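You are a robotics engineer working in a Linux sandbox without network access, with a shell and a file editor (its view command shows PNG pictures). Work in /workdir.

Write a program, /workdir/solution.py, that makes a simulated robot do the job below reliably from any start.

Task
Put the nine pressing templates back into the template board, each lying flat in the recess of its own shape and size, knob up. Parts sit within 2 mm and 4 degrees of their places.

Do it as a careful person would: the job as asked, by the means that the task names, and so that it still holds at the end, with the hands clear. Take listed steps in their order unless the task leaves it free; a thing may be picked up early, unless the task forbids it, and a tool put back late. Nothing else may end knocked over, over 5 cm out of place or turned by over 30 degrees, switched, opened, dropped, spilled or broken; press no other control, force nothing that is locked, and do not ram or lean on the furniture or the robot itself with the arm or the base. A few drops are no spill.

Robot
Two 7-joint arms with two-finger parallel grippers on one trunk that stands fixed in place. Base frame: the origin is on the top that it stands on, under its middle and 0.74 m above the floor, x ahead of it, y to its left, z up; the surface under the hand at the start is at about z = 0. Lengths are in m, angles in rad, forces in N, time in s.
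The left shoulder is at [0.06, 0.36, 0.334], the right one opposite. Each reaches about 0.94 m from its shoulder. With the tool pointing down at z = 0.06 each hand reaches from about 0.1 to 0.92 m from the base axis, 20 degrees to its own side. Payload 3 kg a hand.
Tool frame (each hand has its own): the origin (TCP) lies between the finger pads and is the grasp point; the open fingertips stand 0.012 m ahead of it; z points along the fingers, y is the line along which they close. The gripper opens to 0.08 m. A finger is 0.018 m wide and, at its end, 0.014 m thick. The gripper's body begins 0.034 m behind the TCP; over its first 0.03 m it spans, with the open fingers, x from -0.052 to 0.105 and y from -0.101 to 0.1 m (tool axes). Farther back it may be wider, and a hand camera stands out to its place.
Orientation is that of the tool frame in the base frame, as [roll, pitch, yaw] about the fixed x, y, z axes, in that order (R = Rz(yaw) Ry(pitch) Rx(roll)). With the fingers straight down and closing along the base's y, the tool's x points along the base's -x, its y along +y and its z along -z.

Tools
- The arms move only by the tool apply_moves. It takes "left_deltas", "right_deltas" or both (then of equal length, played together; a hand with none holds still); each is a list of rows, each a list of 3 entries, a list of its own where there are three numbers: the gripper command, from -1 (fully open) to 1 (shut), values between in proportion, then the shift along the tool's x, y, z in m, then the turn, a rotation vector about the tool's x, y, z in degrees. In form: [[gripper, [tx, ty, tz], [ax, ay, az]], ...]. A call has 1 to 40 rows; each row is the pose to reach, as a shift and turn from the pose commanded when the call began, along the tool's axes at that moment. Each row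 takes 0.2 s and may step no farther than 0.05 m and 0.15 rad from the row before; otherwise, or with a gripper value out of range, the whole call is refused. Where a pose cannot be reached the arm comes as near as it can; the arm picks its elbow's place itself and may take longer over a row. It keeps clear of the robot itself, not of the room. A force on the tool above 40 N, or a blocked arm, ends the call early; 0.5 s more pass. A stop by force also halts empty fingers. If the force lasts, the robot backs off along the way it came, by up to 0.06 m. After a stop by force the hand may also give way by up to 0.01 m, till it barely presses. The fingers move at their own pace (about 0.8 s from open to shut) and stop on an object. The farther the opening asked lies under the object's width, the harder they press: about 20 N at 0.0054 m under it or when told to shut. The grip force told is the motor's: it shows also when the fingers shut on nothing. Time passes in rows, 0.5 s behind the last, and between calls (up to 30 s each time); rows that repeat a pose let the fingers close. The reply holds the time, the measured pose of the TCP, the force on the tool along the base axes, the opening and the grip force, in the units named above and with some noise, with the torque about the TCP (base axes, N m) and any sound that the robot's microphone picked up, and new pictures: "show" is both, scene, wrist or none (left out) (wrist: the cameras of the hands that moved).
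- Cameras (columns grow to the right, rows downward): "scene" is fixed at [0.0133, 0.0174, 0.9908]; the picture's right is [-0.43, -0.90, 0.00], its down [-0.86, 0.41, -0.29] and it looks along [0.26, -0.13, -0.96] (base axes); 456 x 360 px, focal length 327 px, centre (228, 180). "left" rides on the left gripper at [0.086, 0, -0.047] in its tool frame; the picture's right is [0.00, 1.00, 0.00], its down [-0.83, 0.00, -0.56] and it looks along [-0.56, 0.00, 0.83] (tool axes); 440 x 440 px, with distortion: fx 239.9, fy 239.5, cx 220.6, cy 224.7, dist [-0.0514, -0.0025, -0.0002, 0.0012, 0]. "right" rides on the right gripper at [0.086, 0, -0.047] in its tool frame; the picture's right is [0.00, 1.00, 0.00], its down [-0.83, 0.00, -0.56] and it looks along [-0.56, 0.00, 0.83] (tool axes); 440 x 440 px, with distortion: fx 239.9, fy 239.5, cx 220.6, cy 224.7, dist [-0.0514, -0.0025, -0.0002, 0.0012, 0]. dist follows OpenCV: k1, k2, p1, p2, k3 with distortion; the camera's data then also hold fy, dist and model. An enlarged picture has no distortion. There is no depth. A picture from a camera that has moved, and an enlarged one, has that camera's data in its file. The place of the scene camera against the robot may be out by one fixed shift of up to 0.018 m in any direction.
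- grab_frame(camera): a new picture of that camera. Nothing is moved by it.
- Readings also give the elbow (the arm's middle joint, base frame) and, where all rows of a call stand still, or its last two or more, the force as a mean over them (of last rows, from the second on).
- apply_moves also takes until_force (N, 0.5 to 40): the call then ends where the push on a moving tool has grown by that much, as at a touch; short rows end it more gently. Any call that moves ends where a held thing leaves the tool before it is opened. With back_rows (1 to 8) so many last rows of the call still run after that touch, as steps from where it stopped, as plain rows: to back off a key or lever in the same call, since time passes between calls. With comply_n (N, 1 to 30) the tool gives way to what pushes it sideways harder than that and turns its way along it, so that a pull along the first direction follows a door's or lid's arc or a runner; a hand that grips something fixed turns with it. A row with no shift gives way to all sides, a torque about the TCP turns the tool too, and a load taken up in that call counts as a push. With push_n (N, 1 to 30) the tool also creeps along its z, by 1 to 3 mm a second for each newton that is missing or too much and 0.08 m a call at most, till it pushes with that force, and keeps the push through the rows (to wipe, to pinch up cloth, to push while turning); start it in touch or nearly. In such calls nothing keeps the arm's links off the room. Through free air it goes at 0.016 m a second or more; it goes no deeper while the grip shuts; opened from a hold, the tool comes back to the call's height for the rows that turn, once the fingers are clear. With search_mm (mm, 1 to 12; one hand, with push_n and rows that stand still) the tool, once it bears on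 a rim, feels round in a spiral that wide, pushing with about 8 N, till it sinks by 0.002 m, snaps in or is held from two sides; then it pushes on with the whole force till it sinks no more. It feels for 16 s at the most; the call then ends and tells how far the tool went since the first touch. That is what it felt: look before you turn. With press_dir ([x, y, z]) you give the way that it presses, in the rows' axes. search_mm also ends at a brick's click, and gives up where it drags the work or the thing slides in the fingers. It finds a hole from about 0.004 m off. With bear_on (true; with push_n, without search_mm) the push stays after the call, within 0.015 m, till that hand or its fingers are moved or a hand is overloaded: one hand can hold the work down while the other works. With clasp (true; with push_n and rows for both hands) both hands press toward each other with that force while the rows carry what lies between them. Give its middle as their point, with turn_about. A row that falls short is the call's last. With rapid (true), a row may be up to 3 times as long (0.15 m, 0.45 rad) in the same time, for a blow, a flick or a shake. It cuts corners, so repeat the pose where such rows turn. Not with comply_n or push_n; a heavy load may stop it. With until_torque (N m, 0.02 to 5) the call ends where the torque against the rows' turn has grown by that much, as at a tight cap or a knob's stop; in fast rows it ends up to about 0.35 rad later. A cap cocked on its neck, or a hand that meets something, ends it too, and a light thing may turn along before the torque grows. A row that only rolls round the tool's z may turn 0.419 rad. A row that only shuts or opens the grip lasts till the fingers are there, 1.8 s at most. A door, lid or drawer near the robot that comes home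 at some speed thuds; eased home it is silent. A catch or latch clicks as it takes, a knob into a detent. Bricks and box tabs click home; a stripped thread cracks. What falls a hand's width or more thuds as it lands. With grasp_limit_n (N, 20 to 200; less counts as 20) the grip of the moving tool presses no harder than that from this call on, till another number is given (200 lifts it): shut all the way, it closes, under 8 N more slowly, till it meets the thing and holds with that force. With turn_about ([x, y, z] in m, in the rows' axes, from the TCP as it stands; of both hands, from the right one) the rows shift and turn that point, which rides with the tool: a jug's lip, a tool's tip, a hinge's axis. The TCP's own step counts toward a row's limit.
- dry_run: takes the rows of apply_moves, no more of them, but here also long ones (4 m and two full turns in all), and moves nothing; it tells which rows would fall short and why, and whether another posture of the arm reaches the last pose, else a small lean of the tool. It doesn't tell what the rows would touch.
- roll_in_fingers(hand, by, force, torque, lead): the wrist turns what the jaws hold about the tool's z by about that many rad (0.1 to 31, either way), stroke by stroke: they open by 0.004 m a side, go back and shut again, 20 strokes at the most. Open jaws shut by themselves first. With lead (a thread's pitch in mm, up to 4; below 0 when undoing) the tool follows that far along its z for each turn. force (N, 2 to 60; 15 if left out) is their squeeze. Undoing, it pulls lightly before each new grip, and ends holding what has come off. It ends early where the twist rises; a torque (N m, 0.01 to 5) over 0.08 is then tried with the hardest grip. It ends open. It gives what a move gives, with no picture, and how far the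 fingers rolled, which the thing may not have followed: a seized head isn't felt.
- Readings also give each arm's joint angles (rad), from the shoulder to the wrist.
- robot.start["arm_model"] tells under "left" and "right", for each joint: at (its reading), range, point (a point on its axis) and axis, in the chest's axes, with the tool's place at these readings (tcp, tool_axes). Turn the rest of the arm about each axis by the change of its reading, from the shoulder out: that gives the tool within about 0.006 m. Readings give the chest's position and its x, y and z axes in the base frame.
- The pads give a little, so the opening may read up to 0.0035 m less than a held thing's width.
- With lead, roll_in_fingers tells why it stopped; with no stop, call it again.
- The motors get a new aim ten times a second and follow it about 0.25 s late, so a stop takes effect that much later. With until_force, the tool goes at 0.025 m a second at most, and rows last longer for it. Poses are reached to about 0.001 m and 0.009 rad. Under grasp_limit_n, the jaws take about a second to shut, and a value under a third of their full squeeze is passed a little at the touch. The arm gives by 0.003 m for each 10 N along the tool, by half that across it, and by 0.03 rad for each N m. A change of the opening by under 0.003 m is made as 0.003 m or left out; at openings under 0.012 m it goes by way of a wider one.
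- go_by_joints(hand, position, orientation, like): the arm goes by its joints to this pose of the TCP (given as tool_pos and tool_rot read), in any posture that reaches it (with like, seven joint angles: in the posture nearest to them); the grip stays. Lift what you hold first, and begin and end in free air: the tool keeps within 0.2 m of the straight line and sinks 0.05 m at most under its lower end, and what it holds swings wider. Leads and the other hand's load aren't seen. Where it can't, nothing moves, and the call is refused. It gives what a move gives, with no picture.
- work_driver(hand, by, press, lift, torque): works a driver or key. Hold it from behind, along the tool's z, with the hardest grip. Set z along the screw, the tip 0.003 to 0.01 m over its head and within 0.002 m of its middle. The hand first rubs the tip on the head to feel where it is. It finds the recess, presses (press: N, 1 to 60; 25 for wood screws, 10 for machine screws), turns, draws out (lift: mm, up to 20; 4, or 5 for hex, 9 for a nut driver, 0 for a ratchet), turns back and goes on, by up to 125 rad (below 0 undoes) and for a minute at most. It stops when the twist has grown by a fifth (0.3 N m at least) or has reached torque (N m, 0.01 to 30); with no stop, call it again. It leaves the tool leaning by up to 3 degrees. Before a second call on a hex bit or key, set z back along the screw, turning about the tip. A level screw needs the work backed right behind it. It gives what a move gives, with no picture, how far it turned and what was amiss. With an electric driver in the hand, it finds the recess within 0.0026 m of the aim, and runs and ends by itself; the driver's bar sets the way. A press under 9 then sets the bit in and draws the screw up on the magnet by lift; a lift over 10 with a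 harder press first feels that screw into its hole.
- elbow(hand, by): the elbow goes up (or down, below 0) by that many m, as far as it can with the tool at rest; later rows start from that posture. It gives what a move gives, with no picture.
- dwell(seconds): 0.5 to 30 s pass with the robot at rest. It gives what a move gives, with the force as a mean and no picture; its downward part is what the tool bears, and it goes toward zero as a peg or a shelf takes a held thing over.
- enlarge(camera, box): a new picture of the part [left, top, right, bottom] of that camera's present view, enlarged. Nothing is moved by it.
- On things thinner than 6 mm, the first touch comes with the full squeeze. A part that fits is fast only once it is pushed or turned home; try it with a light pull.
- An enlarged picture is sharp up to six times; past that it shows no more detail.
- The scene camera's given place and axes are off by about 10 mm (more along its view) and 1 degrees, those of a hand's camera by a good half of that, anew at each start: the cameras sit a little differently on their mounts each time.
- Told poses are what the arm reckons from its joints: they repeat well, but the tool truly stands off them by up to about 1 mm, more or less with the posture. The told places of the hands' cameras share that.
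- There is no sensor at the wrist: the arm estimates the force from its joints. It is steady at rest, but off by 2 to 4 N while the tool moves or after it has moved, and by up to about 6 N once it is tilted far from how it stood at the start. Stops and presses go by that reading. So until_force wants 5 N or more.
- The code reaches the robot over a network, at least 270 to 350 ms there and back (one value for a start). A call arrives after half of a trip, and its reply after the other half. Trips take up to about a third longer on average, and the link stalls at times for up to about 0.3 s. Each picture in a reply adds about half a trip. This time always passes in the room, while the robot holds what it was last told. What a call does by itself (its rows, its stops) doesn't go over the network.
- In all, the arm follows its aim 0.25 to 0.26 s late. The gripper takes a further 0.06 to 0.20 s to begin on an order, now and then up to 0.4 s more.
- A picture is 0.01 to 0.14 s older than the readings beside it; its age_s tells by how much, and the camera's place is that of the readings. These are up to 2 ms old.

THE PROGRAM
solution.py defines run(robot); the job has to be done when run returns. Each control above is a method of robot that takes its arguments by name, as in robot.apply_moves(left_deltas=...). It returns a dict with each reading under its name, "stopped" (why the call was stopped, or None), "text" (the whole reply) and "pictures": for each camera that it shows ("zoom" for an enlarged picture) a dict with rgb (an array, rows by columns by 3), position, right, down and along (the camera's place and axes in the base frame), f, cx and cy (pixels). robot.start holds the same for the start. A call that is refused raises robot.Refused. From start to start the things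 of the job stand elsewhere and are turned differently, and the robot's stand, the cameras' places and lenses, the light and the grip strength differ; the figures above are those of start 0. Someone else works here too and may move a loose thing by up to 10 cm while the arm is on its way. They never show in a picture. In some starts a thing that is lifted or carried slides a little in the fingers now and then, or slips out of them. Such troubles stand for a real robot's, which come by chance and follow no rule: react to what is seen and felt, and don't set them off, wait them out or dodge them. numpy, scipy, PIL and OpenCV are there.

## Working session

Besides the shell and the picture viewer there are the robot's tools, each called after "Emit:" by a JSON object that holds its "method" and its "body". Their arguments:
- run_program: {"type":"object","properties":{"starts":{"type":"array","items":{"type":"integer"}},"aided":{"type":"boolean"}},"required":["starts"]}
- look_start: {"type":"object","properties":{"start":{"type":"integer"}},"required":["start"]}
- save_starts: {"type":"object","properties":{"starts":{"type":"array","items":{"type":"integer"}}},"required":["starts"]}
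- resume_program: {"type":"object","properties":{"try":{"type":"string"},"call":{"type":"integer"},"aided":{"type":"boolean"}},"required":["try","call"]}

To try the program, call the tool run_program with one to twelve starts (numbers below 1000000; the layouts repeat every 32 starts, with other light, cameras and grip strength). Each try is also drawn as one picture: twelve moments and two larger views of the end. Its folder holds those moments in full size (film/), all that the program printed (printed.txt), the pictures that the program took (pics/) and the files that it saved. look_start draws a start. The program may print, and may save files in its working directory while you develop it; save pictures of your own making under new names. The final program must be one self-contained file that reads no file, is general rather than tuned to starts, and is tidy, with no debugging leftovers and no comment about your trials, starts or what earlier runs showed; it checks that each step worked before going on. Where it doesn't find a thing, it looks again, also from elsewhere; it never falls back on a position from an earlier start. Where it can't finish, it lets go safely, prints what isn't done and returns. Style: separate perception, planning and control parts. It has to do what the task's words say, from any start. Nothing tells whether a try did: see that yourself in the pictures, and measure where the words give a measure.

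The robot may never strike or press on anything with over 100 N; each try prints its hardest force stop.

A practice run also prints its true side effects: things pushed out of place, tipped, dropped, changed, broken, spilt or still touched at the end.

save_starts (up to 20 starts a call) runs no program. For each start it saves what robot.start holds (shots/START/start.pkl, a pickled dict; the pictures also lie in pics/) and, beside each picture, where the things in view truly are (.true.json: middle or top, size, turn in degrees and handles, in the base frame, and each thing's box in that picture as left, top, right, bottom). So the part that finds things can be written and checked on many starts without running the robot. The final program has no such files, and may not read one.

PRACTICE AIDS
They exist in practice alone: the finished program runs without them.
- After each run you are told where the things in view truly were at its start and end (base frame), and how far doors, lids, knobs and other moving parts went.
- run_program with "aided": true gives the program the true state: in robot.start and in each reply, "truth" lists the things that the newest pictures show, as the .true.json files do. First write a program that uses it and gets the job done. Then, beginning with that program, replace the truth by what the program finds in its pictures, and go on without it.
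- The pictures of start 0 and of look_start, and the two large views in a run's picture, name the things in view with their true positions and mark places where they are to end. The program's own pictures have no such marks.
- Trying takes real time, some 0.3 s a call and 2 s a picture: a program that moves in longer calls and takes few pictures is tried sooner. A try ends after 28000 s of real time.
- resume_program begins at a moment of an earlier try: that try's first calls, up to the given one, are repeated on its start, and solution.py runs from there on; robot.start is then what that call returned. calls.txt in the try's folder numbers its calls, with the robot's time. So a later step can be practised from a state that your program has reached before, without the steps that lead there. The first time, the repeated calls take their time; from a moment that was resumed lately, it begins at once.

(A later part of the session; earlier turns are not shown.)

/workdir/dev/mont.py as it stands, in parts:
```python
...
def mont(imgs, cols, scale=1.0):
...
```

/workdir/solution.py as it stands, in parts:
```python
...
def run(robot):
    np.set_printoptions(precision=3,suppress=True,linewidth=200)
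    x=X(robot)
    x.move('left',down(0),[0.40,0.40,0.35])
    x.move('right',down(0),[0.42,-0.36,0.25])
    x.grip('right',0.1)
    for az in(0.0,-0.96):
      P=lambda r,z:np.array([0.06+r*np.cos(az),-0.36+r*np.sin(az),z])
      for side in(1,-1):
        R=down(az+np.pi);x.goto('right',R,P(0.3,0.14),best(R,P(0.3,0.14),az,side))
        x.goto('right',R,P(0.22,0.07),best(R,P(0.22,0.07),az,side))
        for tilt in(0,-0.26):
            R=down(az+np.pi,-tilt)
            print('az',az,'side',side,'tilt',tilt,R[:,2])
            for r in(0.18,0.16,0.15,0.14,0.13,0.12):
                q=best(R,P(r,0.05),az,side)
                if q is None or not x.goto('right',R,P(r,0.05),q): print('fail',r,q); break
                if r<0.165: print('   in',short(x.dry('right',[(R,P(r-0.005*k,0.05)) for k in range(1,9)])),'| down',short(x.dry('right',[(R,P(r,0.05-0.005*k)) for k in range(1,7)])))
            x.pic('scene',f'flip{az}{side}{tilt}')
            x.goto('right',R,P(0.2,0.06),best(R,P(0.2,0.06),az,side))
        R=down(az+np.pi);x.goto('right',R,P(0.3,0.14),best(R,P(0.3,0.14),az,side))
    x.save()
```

Emit:
{"method": "run_program", "body": {"starts": [0], "aided": true}}

```text
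start 0: the program ran to its end; ended at 76 s after 57 calls; force stops 0; side effects: none; picture: runs/008_start0/film.png
truly, at the start (base frame, m): template board middle [0.4, -0.115, 0.01], turned -90.0 degrees; cuff template middle [0.354, -0.315, 0.012], turned -165.0 degrees; placket template middle [0.245, -0.125, 0.012], turned 82.0 degrees; flap template middle [0.206, -0.008, 0.012], turned -30.0 degrees; red collar template middle [0.258, -0.39, 0.012], turned 43.0 degrees; round pocket template middle [0.102, 0.039, 0.012], turned 98.0 degrees; green collar template middle [0.197, 0.103, 0.012], turned 108.0 degrees; small pocket template middle [0.167, -0.143, 0.012], turned -160.0 degrees; medium pocket template middle [0.556, 0.099, 0.012], turned -55.0 degrees; large pocket template middle [0.381, -0.401, 0.012], turned 159.0 degrees; brass punch middle [0.498, -0.5, 0.038], turned -90.0 degrees; black punch middle [0.498, -0.55, 0.038], turned -90.0 degrees; black die middle [0.446, -0.5, 0.024], turned -90.0 degrees; punch block middle [0.472, -0.525, 0.012], turned -90.0 degrees; brass die middle [0.446, -0.55, 0.024], turned -90.0 degrees; template leaflet middle [0.64, -0.163, 0.133], turned -90.0 degrees
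truly, at the end (base frame, m): template board middle [0.4, -0.115, 0.01], turned -90.0 degrees; cuff template middle [0.354, -0.315, 0.012], turned -165.0 degrees; placket template middle [0.245, -0.125, 0.012], turned 82.0 degrees; flap template middle [0.206, -0.008, 0.012], turned -30.0 degrees; red collar template middle [0.258, -0.39, 0.012], turned 43.0 degrees; round pocket template middle [0.102, 0.039, 0.012], turned 98.0 degrees; green collar template middle [0.197, 0.103, 0.012], turned 108.0 degrees; small pocket template middle [0.167, -0.143, 0.012], turned -160.0 degrees; medium pocket template middle [0.556, 0.099, 0.012], turned -55.0 degrees; large pocket template middle [0.381, -0.401, 0.012], turned 159.0 degrees; slug pan middle [0.345, -0.614, 0.007], turned -96.0 degrees; black die middle [0.446, -0.5, 0.024], turned -90.0 degrees; brass die middle [0.446, -0.55, 0.024], turned -90.0 degrees; punch block middle [0.472, -0.525, 0.012], turned -90.0 degrees; brass punch middle [0.498, -0.5, 0.038], turned -90.0 degrees; black punch middle [0.498, -0.55, 0.038], turned -90.0 degrees
] [ 0.05 -0.   -0.02  0.01 -0.05  0.01  0.09] 1.8
   in  2, 3, 4, 5, 6, 7, 8 (row 2: BODY; short by 0.008 m and 0.0 rad; no clear posture reaches the last pose from here) | down every row is in reach
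REFUSED [ 0.14  -0.475  0.05 ] it found no way there; nothing moved
fail 0.14 [-0.874  0.126  0.119  2.974  2.798 -0.045  0.548]
goto right [ 0.175 -0.524  0.06 ] err [ 0.1 -0.2 -0.1] [-0.21  0.11  0.11] None [-1.196, 0.182, 0.398, 2.81, 2.723, -0.18, 0.572] [ 0.07  0.   -0.1  -0.01  0.08  0.   -0.1 ] 3.1
az -0.96 side 1 tilt -0.26 [ 0.147 -0.211 -0.966]
fail 0.18 None
REFUSED [ 0.175 -0.524  0.06 ] it found no way there; nothing moved
goto right [ 0.232 -0.606  0.14 ] err [ 0.5 -0.6 -0.2] [-0.21 -0.11 -0.11] None [-1.745, 0.192, 0.876, 2.491, 2.848, -0.548, 0.332] [ 0.05 -0.01 -0.05 -0.    0.01 -0.   -0.02] 2.7
REFUSED [ 0.232 -0.606  0.14 ] it found no way there; nothing moved
goto right [ 0.186 -0.54   0.07 ] err [-0.2  0.4  0.2] [ 0.21  0.11 -0.11] None [-0.365, 0.204, -0.803, 2.789, -2.512, -0.257, -0.813] [ 0.06  0.   -0.09  0.02  0.08 -0.   -0.11] 8.6
az -0.96 side -1 tilt 0 [ 0.  0. -1.]
goto right [ 0.163 -0.507  0.05 ] err [-0.1  0.3 -0.3] [ 0.09  0.11 -0.23] None [-0.911, 0.18, -0.246, 2.869, -2.7, -0.106, -0.635] [-0.02 -0.    0.02  0.   -0.01  0.    0.  ] 1.8
goto right [ 0.152 -0.491  0.05 ] err [-0.2 -0.6 -0.3] [ 0.09  0.23 -0.11] None [-0.998, 0.15, -0.185, 2.927, -2.714, -0.072, -0.649] [-0.03 -0.    0.01  0.01  0.03  0.   -0.06] 1.2
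   in  4, 5, 6, 7, 8 (row 4: BODY; short by 0.007 m and 0.0 rad; no clear posture reaches the last pose from here; it does with the tool turned by [0.436, 0 | down every row is in reach
goto right [ 0.146 -0.483  0.05 ] err [-0.2  0.1  0.4] [ 0.09  0.11 -0.23] None [-1.033, 0.133, -0.161, 2.957, -2.723, -0.056, -0.654] [-0.03 -0.01 -0.    0.01  0.05  0.   -0.08] 1.8
   in  2, 3, 4, 5, 6, 7, 8 (row 2: BODY; short by 0.006 m and 0.0 rad; no clear posture reaches the last pose from here) | down every row is in reach
REFUSED [ 0.14  -0.475  0.05 ] it found no way there; nothing moved
fail 0.14 [-1.046  0.126 -0.119  2.974 -2.799 -0.045 -0.547]
goto right [ 0.175 -0.524  0.06 ] err [0.1 0.6 0. ] [-0.09 -0.11 -0.  ] None [-0.688, 0.183, -0.428, 2.81, -2.726, -0.183, -0.557] [-0.04  0.    0.07 -0.01 -0.08 -0.    0.11] 3.2
az -0.96 side -1 tilt -0.26 [ 0.147 -0.211 -0.966]
fail 0.18 None
REFUSED [ 0.175 -0.524  0.06 ] it found no way there; nothing moved
REFUSED [ 0.232 -0.606  0.14 ] it found no way there; nothing moved
```

```bash
cd /workdir; head -22 runs/008_start0/printed.txt | cut -c1-250 | sed 's/no clear posture reaches the last pose from here/NOALT/g'; sed -i 's/for tilt in(0,-0.26):/for tilt in(0.17,0.35):/; s/for r in(0.18,0.16,0.15,0.14,0.13,0.12):/for r in(0.18,0.15,0.14,0.13,0.12,0.11):/; s/P(r,0.05)/P(r,0.06)/g; s/P(r-0.005\*k,0.05)/P(r-0.005*k,0.06)/; s/P(r,0.05-0.005\*k)) for k in range(1,7)/P(r,0.06-0.005*k)) for k in range(1,9)/; s/P(0.2,0.06)/P(0.2,0.08)/g; s/for side in(1,-1):/for side in(1,):/' solution.py
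```

```text
move left [0.4  0.4  0.35] err [-0.6 -0.3 -0.2] [ 0.09 -0.11 -0.02] None [0.103, -0.682, -0.195, 2.646, -0.133, 1.171, 0.003] [1.9, 0.5, 0.3] 2.9
move right [ 0.42 -0.36  0.25] err [-0.5 -0.2 -0.3] [ 0.21 -0.11 -0.09] None [-0.068, -0.468, 0.072, 2.775, 0.04, 0.833, -0.031] [1.5, -0.8, 0.9] 4.5
grip 0.1 0.0363 0.1 6.1
goto right [ 0.36 -0.36  0.14] err [-0.3 -0.2  0. ] [-0.03 -0.23 -0.  ] None [-0.792, 0.192, 0.878, 2.492, 2.857, -0.546, 0.323] [ 0.04 -0.01 -0.05 -0.    0.02  0.   -0.02] 4.8
goto right [ 0.28 -0.36  0.07] err [-0.2  0.6 -0.4] [-0.09  0.29  0.11] None [-0.496, 0.194, 0.682, 2.777, 2.597, -0.243, 0.71] [ 0.03 -0.01 -0.02  0.01 -0.    0.01  0.01] 1.6
az 0.0 side 1 tilt 0 [ 0.  0. -1.]
goto right [ 0.24 -0.36  0.05] err [-0.3  0.  -0.4] [ 0.09 -0.23  0.11] None [-0.096, 0.182, 0.309, 2.875, 2.642, -0.108, 0.707] [-0.02  0.    0.04  0.01 -0.05  0.    0.07] 1.7
goto right [ 0.22 -0.36  0.05] err [ 0.7  0.2 -0.4] [ 0.09 -0.11  0.17] None [0.0, 0.15, 0.244, 2.934, 2.651, -0.072, 0.733] [-0.01 -0.    0.05  0.01 -0.1   0.    0.14] 1.2
   in  2, 3, 4, 5, 6, 7, 8 (row 2: BODY; short by 0.005 m and 0.0 rad; NOALT) | down every row is in reach
REFUSED [ 0.21 -0.36  0.05] it found no way there; nothing moved
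fail 0.15 [ 0.045  0.139  0.158  2.947  2.774 -0.061  0.568]
goto right [ 0.26 -0.36  0.06] err [-0.1  0.   0. ] [-0.03 -0.23  0.11] None [-0.3, 0.185, 0.475, 2.815, 2.674, -0.185, 0.63] [ 0.01  0.   -0.02 -0.01  0.03 -0.   -0.04] 3.1
az 0.0 side 1 tilt -0.26 [ 0.257 -0.    -0.966]
fail 0.18 None
REFUSED [ 0.26 -0.36  0.06] it found no way there; nothing moved
goto right [ 0.36 -0.36  0.14] err [-0.2 -0.3  0.4] [-0.21  0.12 -0.23] None [-0.838, 0.195, 0.935, 2.498, 2.827, -0.548, 0.354] [-0.01 -0.    0.01  0.   -0.01 -0.    0.01] 2.8
REFUSED [ 0.36 -0.36  0.14] it found no way there; nothing moved
goto right [ 0.28 -0.36  0.07] err [0.2 0.2 0.1] [0.09 0.11 0.11] None [0.572, 0.202, -0.766, 2.782, -2.545, -0.253, -0.764] [ 0.04  0.   -0.06  0.01  0.05 -0.   -0.06] 8.6
az 0.0 side -1 tilt 0 [ 0.  0. -1.]
goto right [ 0.24 -0.36  0.05] err [-0.2 -0.3  0.1] [-0.09  0.29  0.17] None [0.066, 0.176, -0.262, 2.871, -2.698, -0.103, -0.63] [-0.01 -0.    0.    0.   -0.    0.01  0.01] 1.8
goto right [ 0.22 -0.36  0.05] err [ 0.2  0.  -0.1] [-0.21  0.29  0.17] None [-0.005, 0.147, -0.213, 2.93, -2.705, -0.068, -0.648] [ 0.   -0.01 -0.02  0.01  0.04  0.01 -0.06] 1.2
   in  2, 3, 4, 5, 6, 7, 8 (row 2: BODY; short by 0.004 m and 0.0 rad; NOALT) | down every row is in reach
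```

Emit:
{"method": "run_program", "body": {"starts": [0], "aided": true}}

```text
start 0: the program ran to its end; ended at 46 s after 49 calls; force stops 0; side effects: none; picture: runs/009_start0/film.png
truly, at the start (base frame, m): template board middle [0.4, -0.115, 0.01], turned -90.0 degrees; cuff template middle [0.354, -0.315, 0.012], turned -165.0 degrees; placket template middle [0.245, -0.125, 0.012], turned 82.0 degrees; flap template middle [0.206, -0.008, 0.012], turned -30.0 degrees; red collar template middle [0.258, -0.39, 0.012], turned 43.0 degrees; round pocket template middle [0.102, 0.039, 0.012], turned 98.0 degrees; green collar template middle [0.197, 0.103, 0.012], turned 108.0 degrees; small pocket template middle [0.167, -0.143, 0.012], turned -160.0 degrees; medium pocket template middle [0.556, 0.099, 0.012], turned -55.0 degrees; large pocket template middle [0.381, -0.401, 0.012], turned 159.0 degrees; brass punch middle [0.498, -0.5, 0.038], turned -90.0 degrees; black punch middle [0.498, -0.55, 0.038], turned -90.0 degrees; black die middle [0.446, -0.5, 0.024], turned -90.0 degrees; punch block middle [0.472, -0.525, 0.012], turned -90.0 degrees; brass die middle [0.446, -0.55, 0.024], turned -90.0 degrees; template leaflet middle [0.64, -0.163, 0.133], turned -90.0 degrees
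truly, at the end (base frame, m): template board middle [0.4, -0.115, 0.01], turned -90.0 degrees; cuff template middle [0.354, -0.315, 0.012], turned -165.0 degrees; placket template middle [0.245, -0.125, 0.012], turned 82.0 degrees; flap template middle [0.206, -0.008, 0.012], turned -30.0 degrees; red collar template middle [0.258, -0.39, 0.012], turned 43.0 degrees; round pocket template middle [0.102, 0.039, 0.012], turned 98.0 degrees; green collar template middle [0.197, 0.103, 0.012], turned 108.0 degrees; small pocket template middle [0.167, -0.143, 0.012], turned -160.0 degrees; medium pocket template middle [0.556, 0.099, 0.012], turned -55.0 degrees; large pocket template middle [0.381, -0.401, 0.012], turned 159.0 degrees; slug pan middle [0.345, -0.614, 0.007], turned -96.0 degrees; brass die middle [0.446, -0.55, 0.024], turned -90.0 degrees; black die middle [0.446, -0.5, 0.024], turned -90.0 degrees; punch block middle [0.472, -0.525, 0.012], turned -90.0 degrees; eyelet jig base middle [0.46, -0.7, 0.047], turned -90.0 degrees; black punch middle [0.498, -0.55, 0.038], turned -90.0 degrees
, 0.707, 2.862, 2.623, -0.284, 0.702] [-0.03  0.    0.06  0.01 -0.05 -0.    0.08] 1.2
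   in  3, 4, 5, 6, 7, 8 (row 3: BODY; short by 0.003 m and 0.0 rad; no clear posture reaches the last pose from here) | down every row is in reach
goto right [ 0.14  -0.475  0.06 ] err [ 0.  -0.3 -0.2] [-0.18  0.17  0.17] None [-1.473, 0.244, 0.71, 2.889, 2.63, -0.267, 0.705] [-0.05  0.01  0.08  0.01 -0.07 -0.    0.1 ] 1.8
   in  1, 2, 3, 4, 5, 6, 7, 8 (row 1: BODY; short by 0.004 m and 0.0 rad; no clear posture reaches the last pose from here) | down every row is in reach
REFUSED [ 0.135 -0.466  0.06 ] it found no way there; nothing moved
fail 0.13 [-1.398  0.221  0.606  2.903  2.728 -0.244  0.578]
goto right [ 0.175 -0.524  0.08 ] err [-0.4  0.4 -0.4] [ 0.05 -0.17  0.11] None [-1.574, 0.284, 0.731, 2.704, 2.728, -0.431, 0.508] [ 0.02 -0.   -0.02 -0.    0.01  0.   -0.01] 2.9
az -0.96 side 1 tilt 0.35 [-0.197  0.281 -0.939]
goto right [ 0.163 -0.507  0.06 ] err [ 0.4 -0.   0.2] [-0.15 -0.06  0.16] None [-1.354, 0.435, 0.48, 2.621, 2.791, -0.513, 0.426] [-0.    0.    0.   -0.   -0.   -0.    0.01] 1.4
goto right [ 0.146 -0.483  0.06 ] err [-0.2 -0.1 -0.1] [-0.11  0.06  0.27] None [-1.412, 0.407, 0.559, 2.721, 2.733, -0.459, 0.511] [-0.    0.    0.01  0.   -0.01 -0.    0.02] 1.2
   in  5, 6, 7, 8 (row 5: BODY; short by 0.003 m and 0.0 rad; no clear posture reaches the last pose from here; it does with the tool turned by [0.436, 0.29 | down every row is in reach
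goto right [ 0.14  -0.475  0.06 ] err [ 0.3  0.2 -0.5] [-0.15  0.06  0.16] None [-1.405, 0.394, 0.559, 2.751, 2.735, -0.438, 0.518] [ 0.02 -0.   -0.02 -0.    0.01  0.   -0.  ] 1.8
   in  3, 4, 5, 6, 7, 8 (row 3: BODY; short by 0.003 m and 0.0 rad; no clear posture reaches the last pose from here) | down every row is in reach
goto right [ 0.135 -0.467  0.06 ] err [ 0.   0.1 -0.1] [-0.11 -0.06  0.27] None [-1.45, 0.389, 0.618, 2.786, 2.693, -0.424, 0.579] [-0.01  0.    0.02  0.   -0.02 -0.    0.03] 1.8
   in  1, 2, 3, 4, 5, 6, 7, 8 (row 1: BODY; short by 0.003 m and 0.0 rad; no clear posture reaches the last pose from here) | down every row is in reach
REFUSED [ 0.129 -0.458  0.06 ] it found no way there; nothing moved
fail 0.12 [-1.455  0.378  0.626  2.816  2.692 -0.405  0.583]
REFUSED [ 0.175 -0.524  0.08 ] it found no way there; nothing moved
goto right [ 0.232 -0.606  0.14 ] err [0.7 0.1 0.1] [-0.02 -0.23 -0.17] None [-1.789, 0.202, 0.923, 2.492, 2.833, -0.552, 0.349] [ 0.    0.   -0.   -0.   -0.   -0.01  0.  ] 3.4
```

```bash
cd /workdir; cat > dev/col.py <<'E'
import json,pickle,numpy as np,cv2
from collections import defaultdict
np.set_printoptions(precision=2,suppress=True,linewidth=200)
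def chroma(rgb):
    l=np.log(rgb+8.0);return np.stack([l[...,0]-l[...,1],l[...,2]-l[...,1],l.mean(-1)],-1)
D=defaultdict(list);W=[]
for i in range(32):
    s=pickle.load(open(f'shots/{i}/start.pkl','rb'))
    for c in['scene','left','right']:
        im=s['pictures'][c]['rgb'].astype(float);ch=chroma(im)
        T=json.load(open(f'shots/{i}/pics/000_{c}.true.json'))['things']
        for t in T:
            n=t['name']
            if not(n.endswith('template') or n=='template board'): continue
            l,u,r,b=t['box']
            if min(l,u)<8 or r>im.shape[1]-8 or b>im.shape[0]-8 or min(r-l,b-u)<14: continue
            ring=np.concatenate([ch[u-7:u-3,l:r].reshape(-1,3),ch[b+3:b+7,l:r].reshape(-1,3),ch[u:b,l-7:l-3].reshape(-1,3),ch[u:b,r+3:r+7].reshape(-1,3)]);w=np.median(ring,0)
            x=ch[u:b,l:r].reshape(-1,3)-w
            if n=='template board':
                d=x[:,0]-x[:,1];D[n].append(np.median(x[d>np.percentile(d,65)],0));W.append(w)
            else:
                d=-x[:,2] if n[:4]=='cuff' else np.hypot(x[:,0],x[:,1]);D[n].append(np.median(x[d>np.percentile(d,75)],0))
for n,v in D.items():
    v=np.array(v);print(n.ljust(24),len(v),np.median(v,0),np.percentile(v,7,0),np.percentile(v,93,0))
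W=np.array(W);print('white',np.median(W,0),W.min(0),W.max(0))
ims=[cv2.imread(f'shots/{i}/pics/000_{c}.png') for i,c in[(2,'left'),(3,'right'),(13,'left'),(15,'right'),(18,'left'),(21,'right'),(24,'right'),(29,'left')]]
import sys;sys.path.insert(0,'dev');from mont import mont
cv2.imwrite('view/a.png',mont(ims,4))
E
python3 dev/col.py
```

```text
Traceback (most recent call last):
  File "/workdir/dev/col.py", line 15, in <module>
    l,u,r,b=t['box']
            ~^^^^^^^
KeyError: 'box'
```

View /workdir/view/a.png

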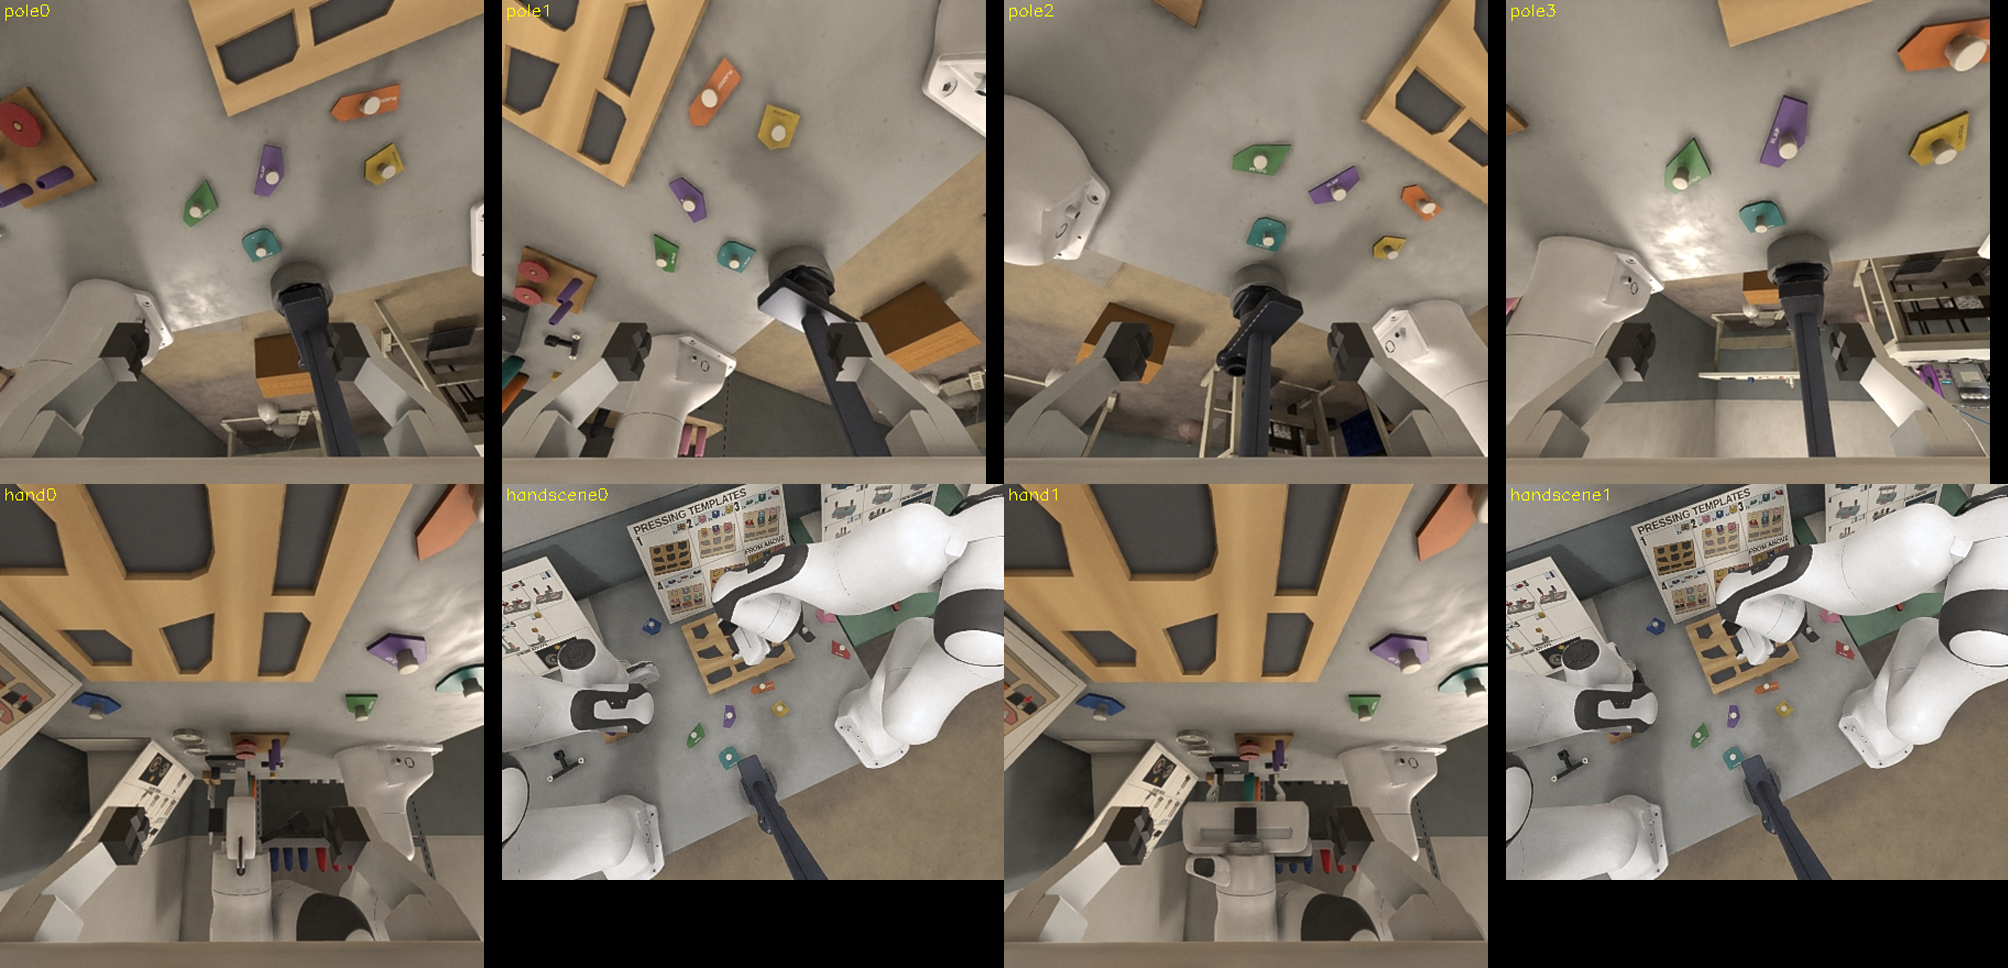

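```bash
cd /workdir; sed -i "s/if not(n.endswith('template') or n=='template board'): continue/if 'box' not in t or not(n.endswith('template') or n=='template board'): continue/" dev/col.py; python3 dev/col.py
```

```text
template board           32 [ 0.16 -0.27  0.02] [ 0.15 -0.29 -0.01] [ 0.17 -0.26  0.07]
cuff template            45 [ 0.01  0.02 -0.87] [ 0.   -0.01 -1.04] [ 0.03  0.03 -0.71]
red collar template      39 [ 0.64 -0.02 -0.45] [ 0.51 -0.05 -0.6 ] [ 0.79 -0.01 -0.35]
round pocket template    46 [-0.57  0.03 -0.43] [-0.62  0.02 -0.49] [-0.41  0.03 -0.32]
green collar template    30 [-0.37 -0.38 -0.47] [-0.42 -0.42 -0.54] [-0.29 -0.29 -0.37]
small pocket template    43 [ 0.14 -0.68 -0.19] [ 0.13 -0.78 -0.23] [ 0.15 -0.54 -0.14]
medium pocket template   32 [-0.2   0.39 -0.41] [-0.27  0.32 -0.48] [-0.15  0.43 -0.28]
large pocket template    36 [ 0.36  0.16 -0.01] [ 0.32  0.13 -0.05] [0.41 0.17 0.02]
placket template         25 [ 0.4  -0.3  -0.27] [ 0.35 -0.46 -0.4 ] [ 0.48 -0.25 -0.19]
flap template            25 [ 0.19  0.41 -0.33] [ 0.16  0.36 -0.41] [ 0.23  0.48 -0.25]
white [ 0.02 -0.05  4.98] [-0.03 -0.16  4.81] [0.11 0.01 5.17]
```

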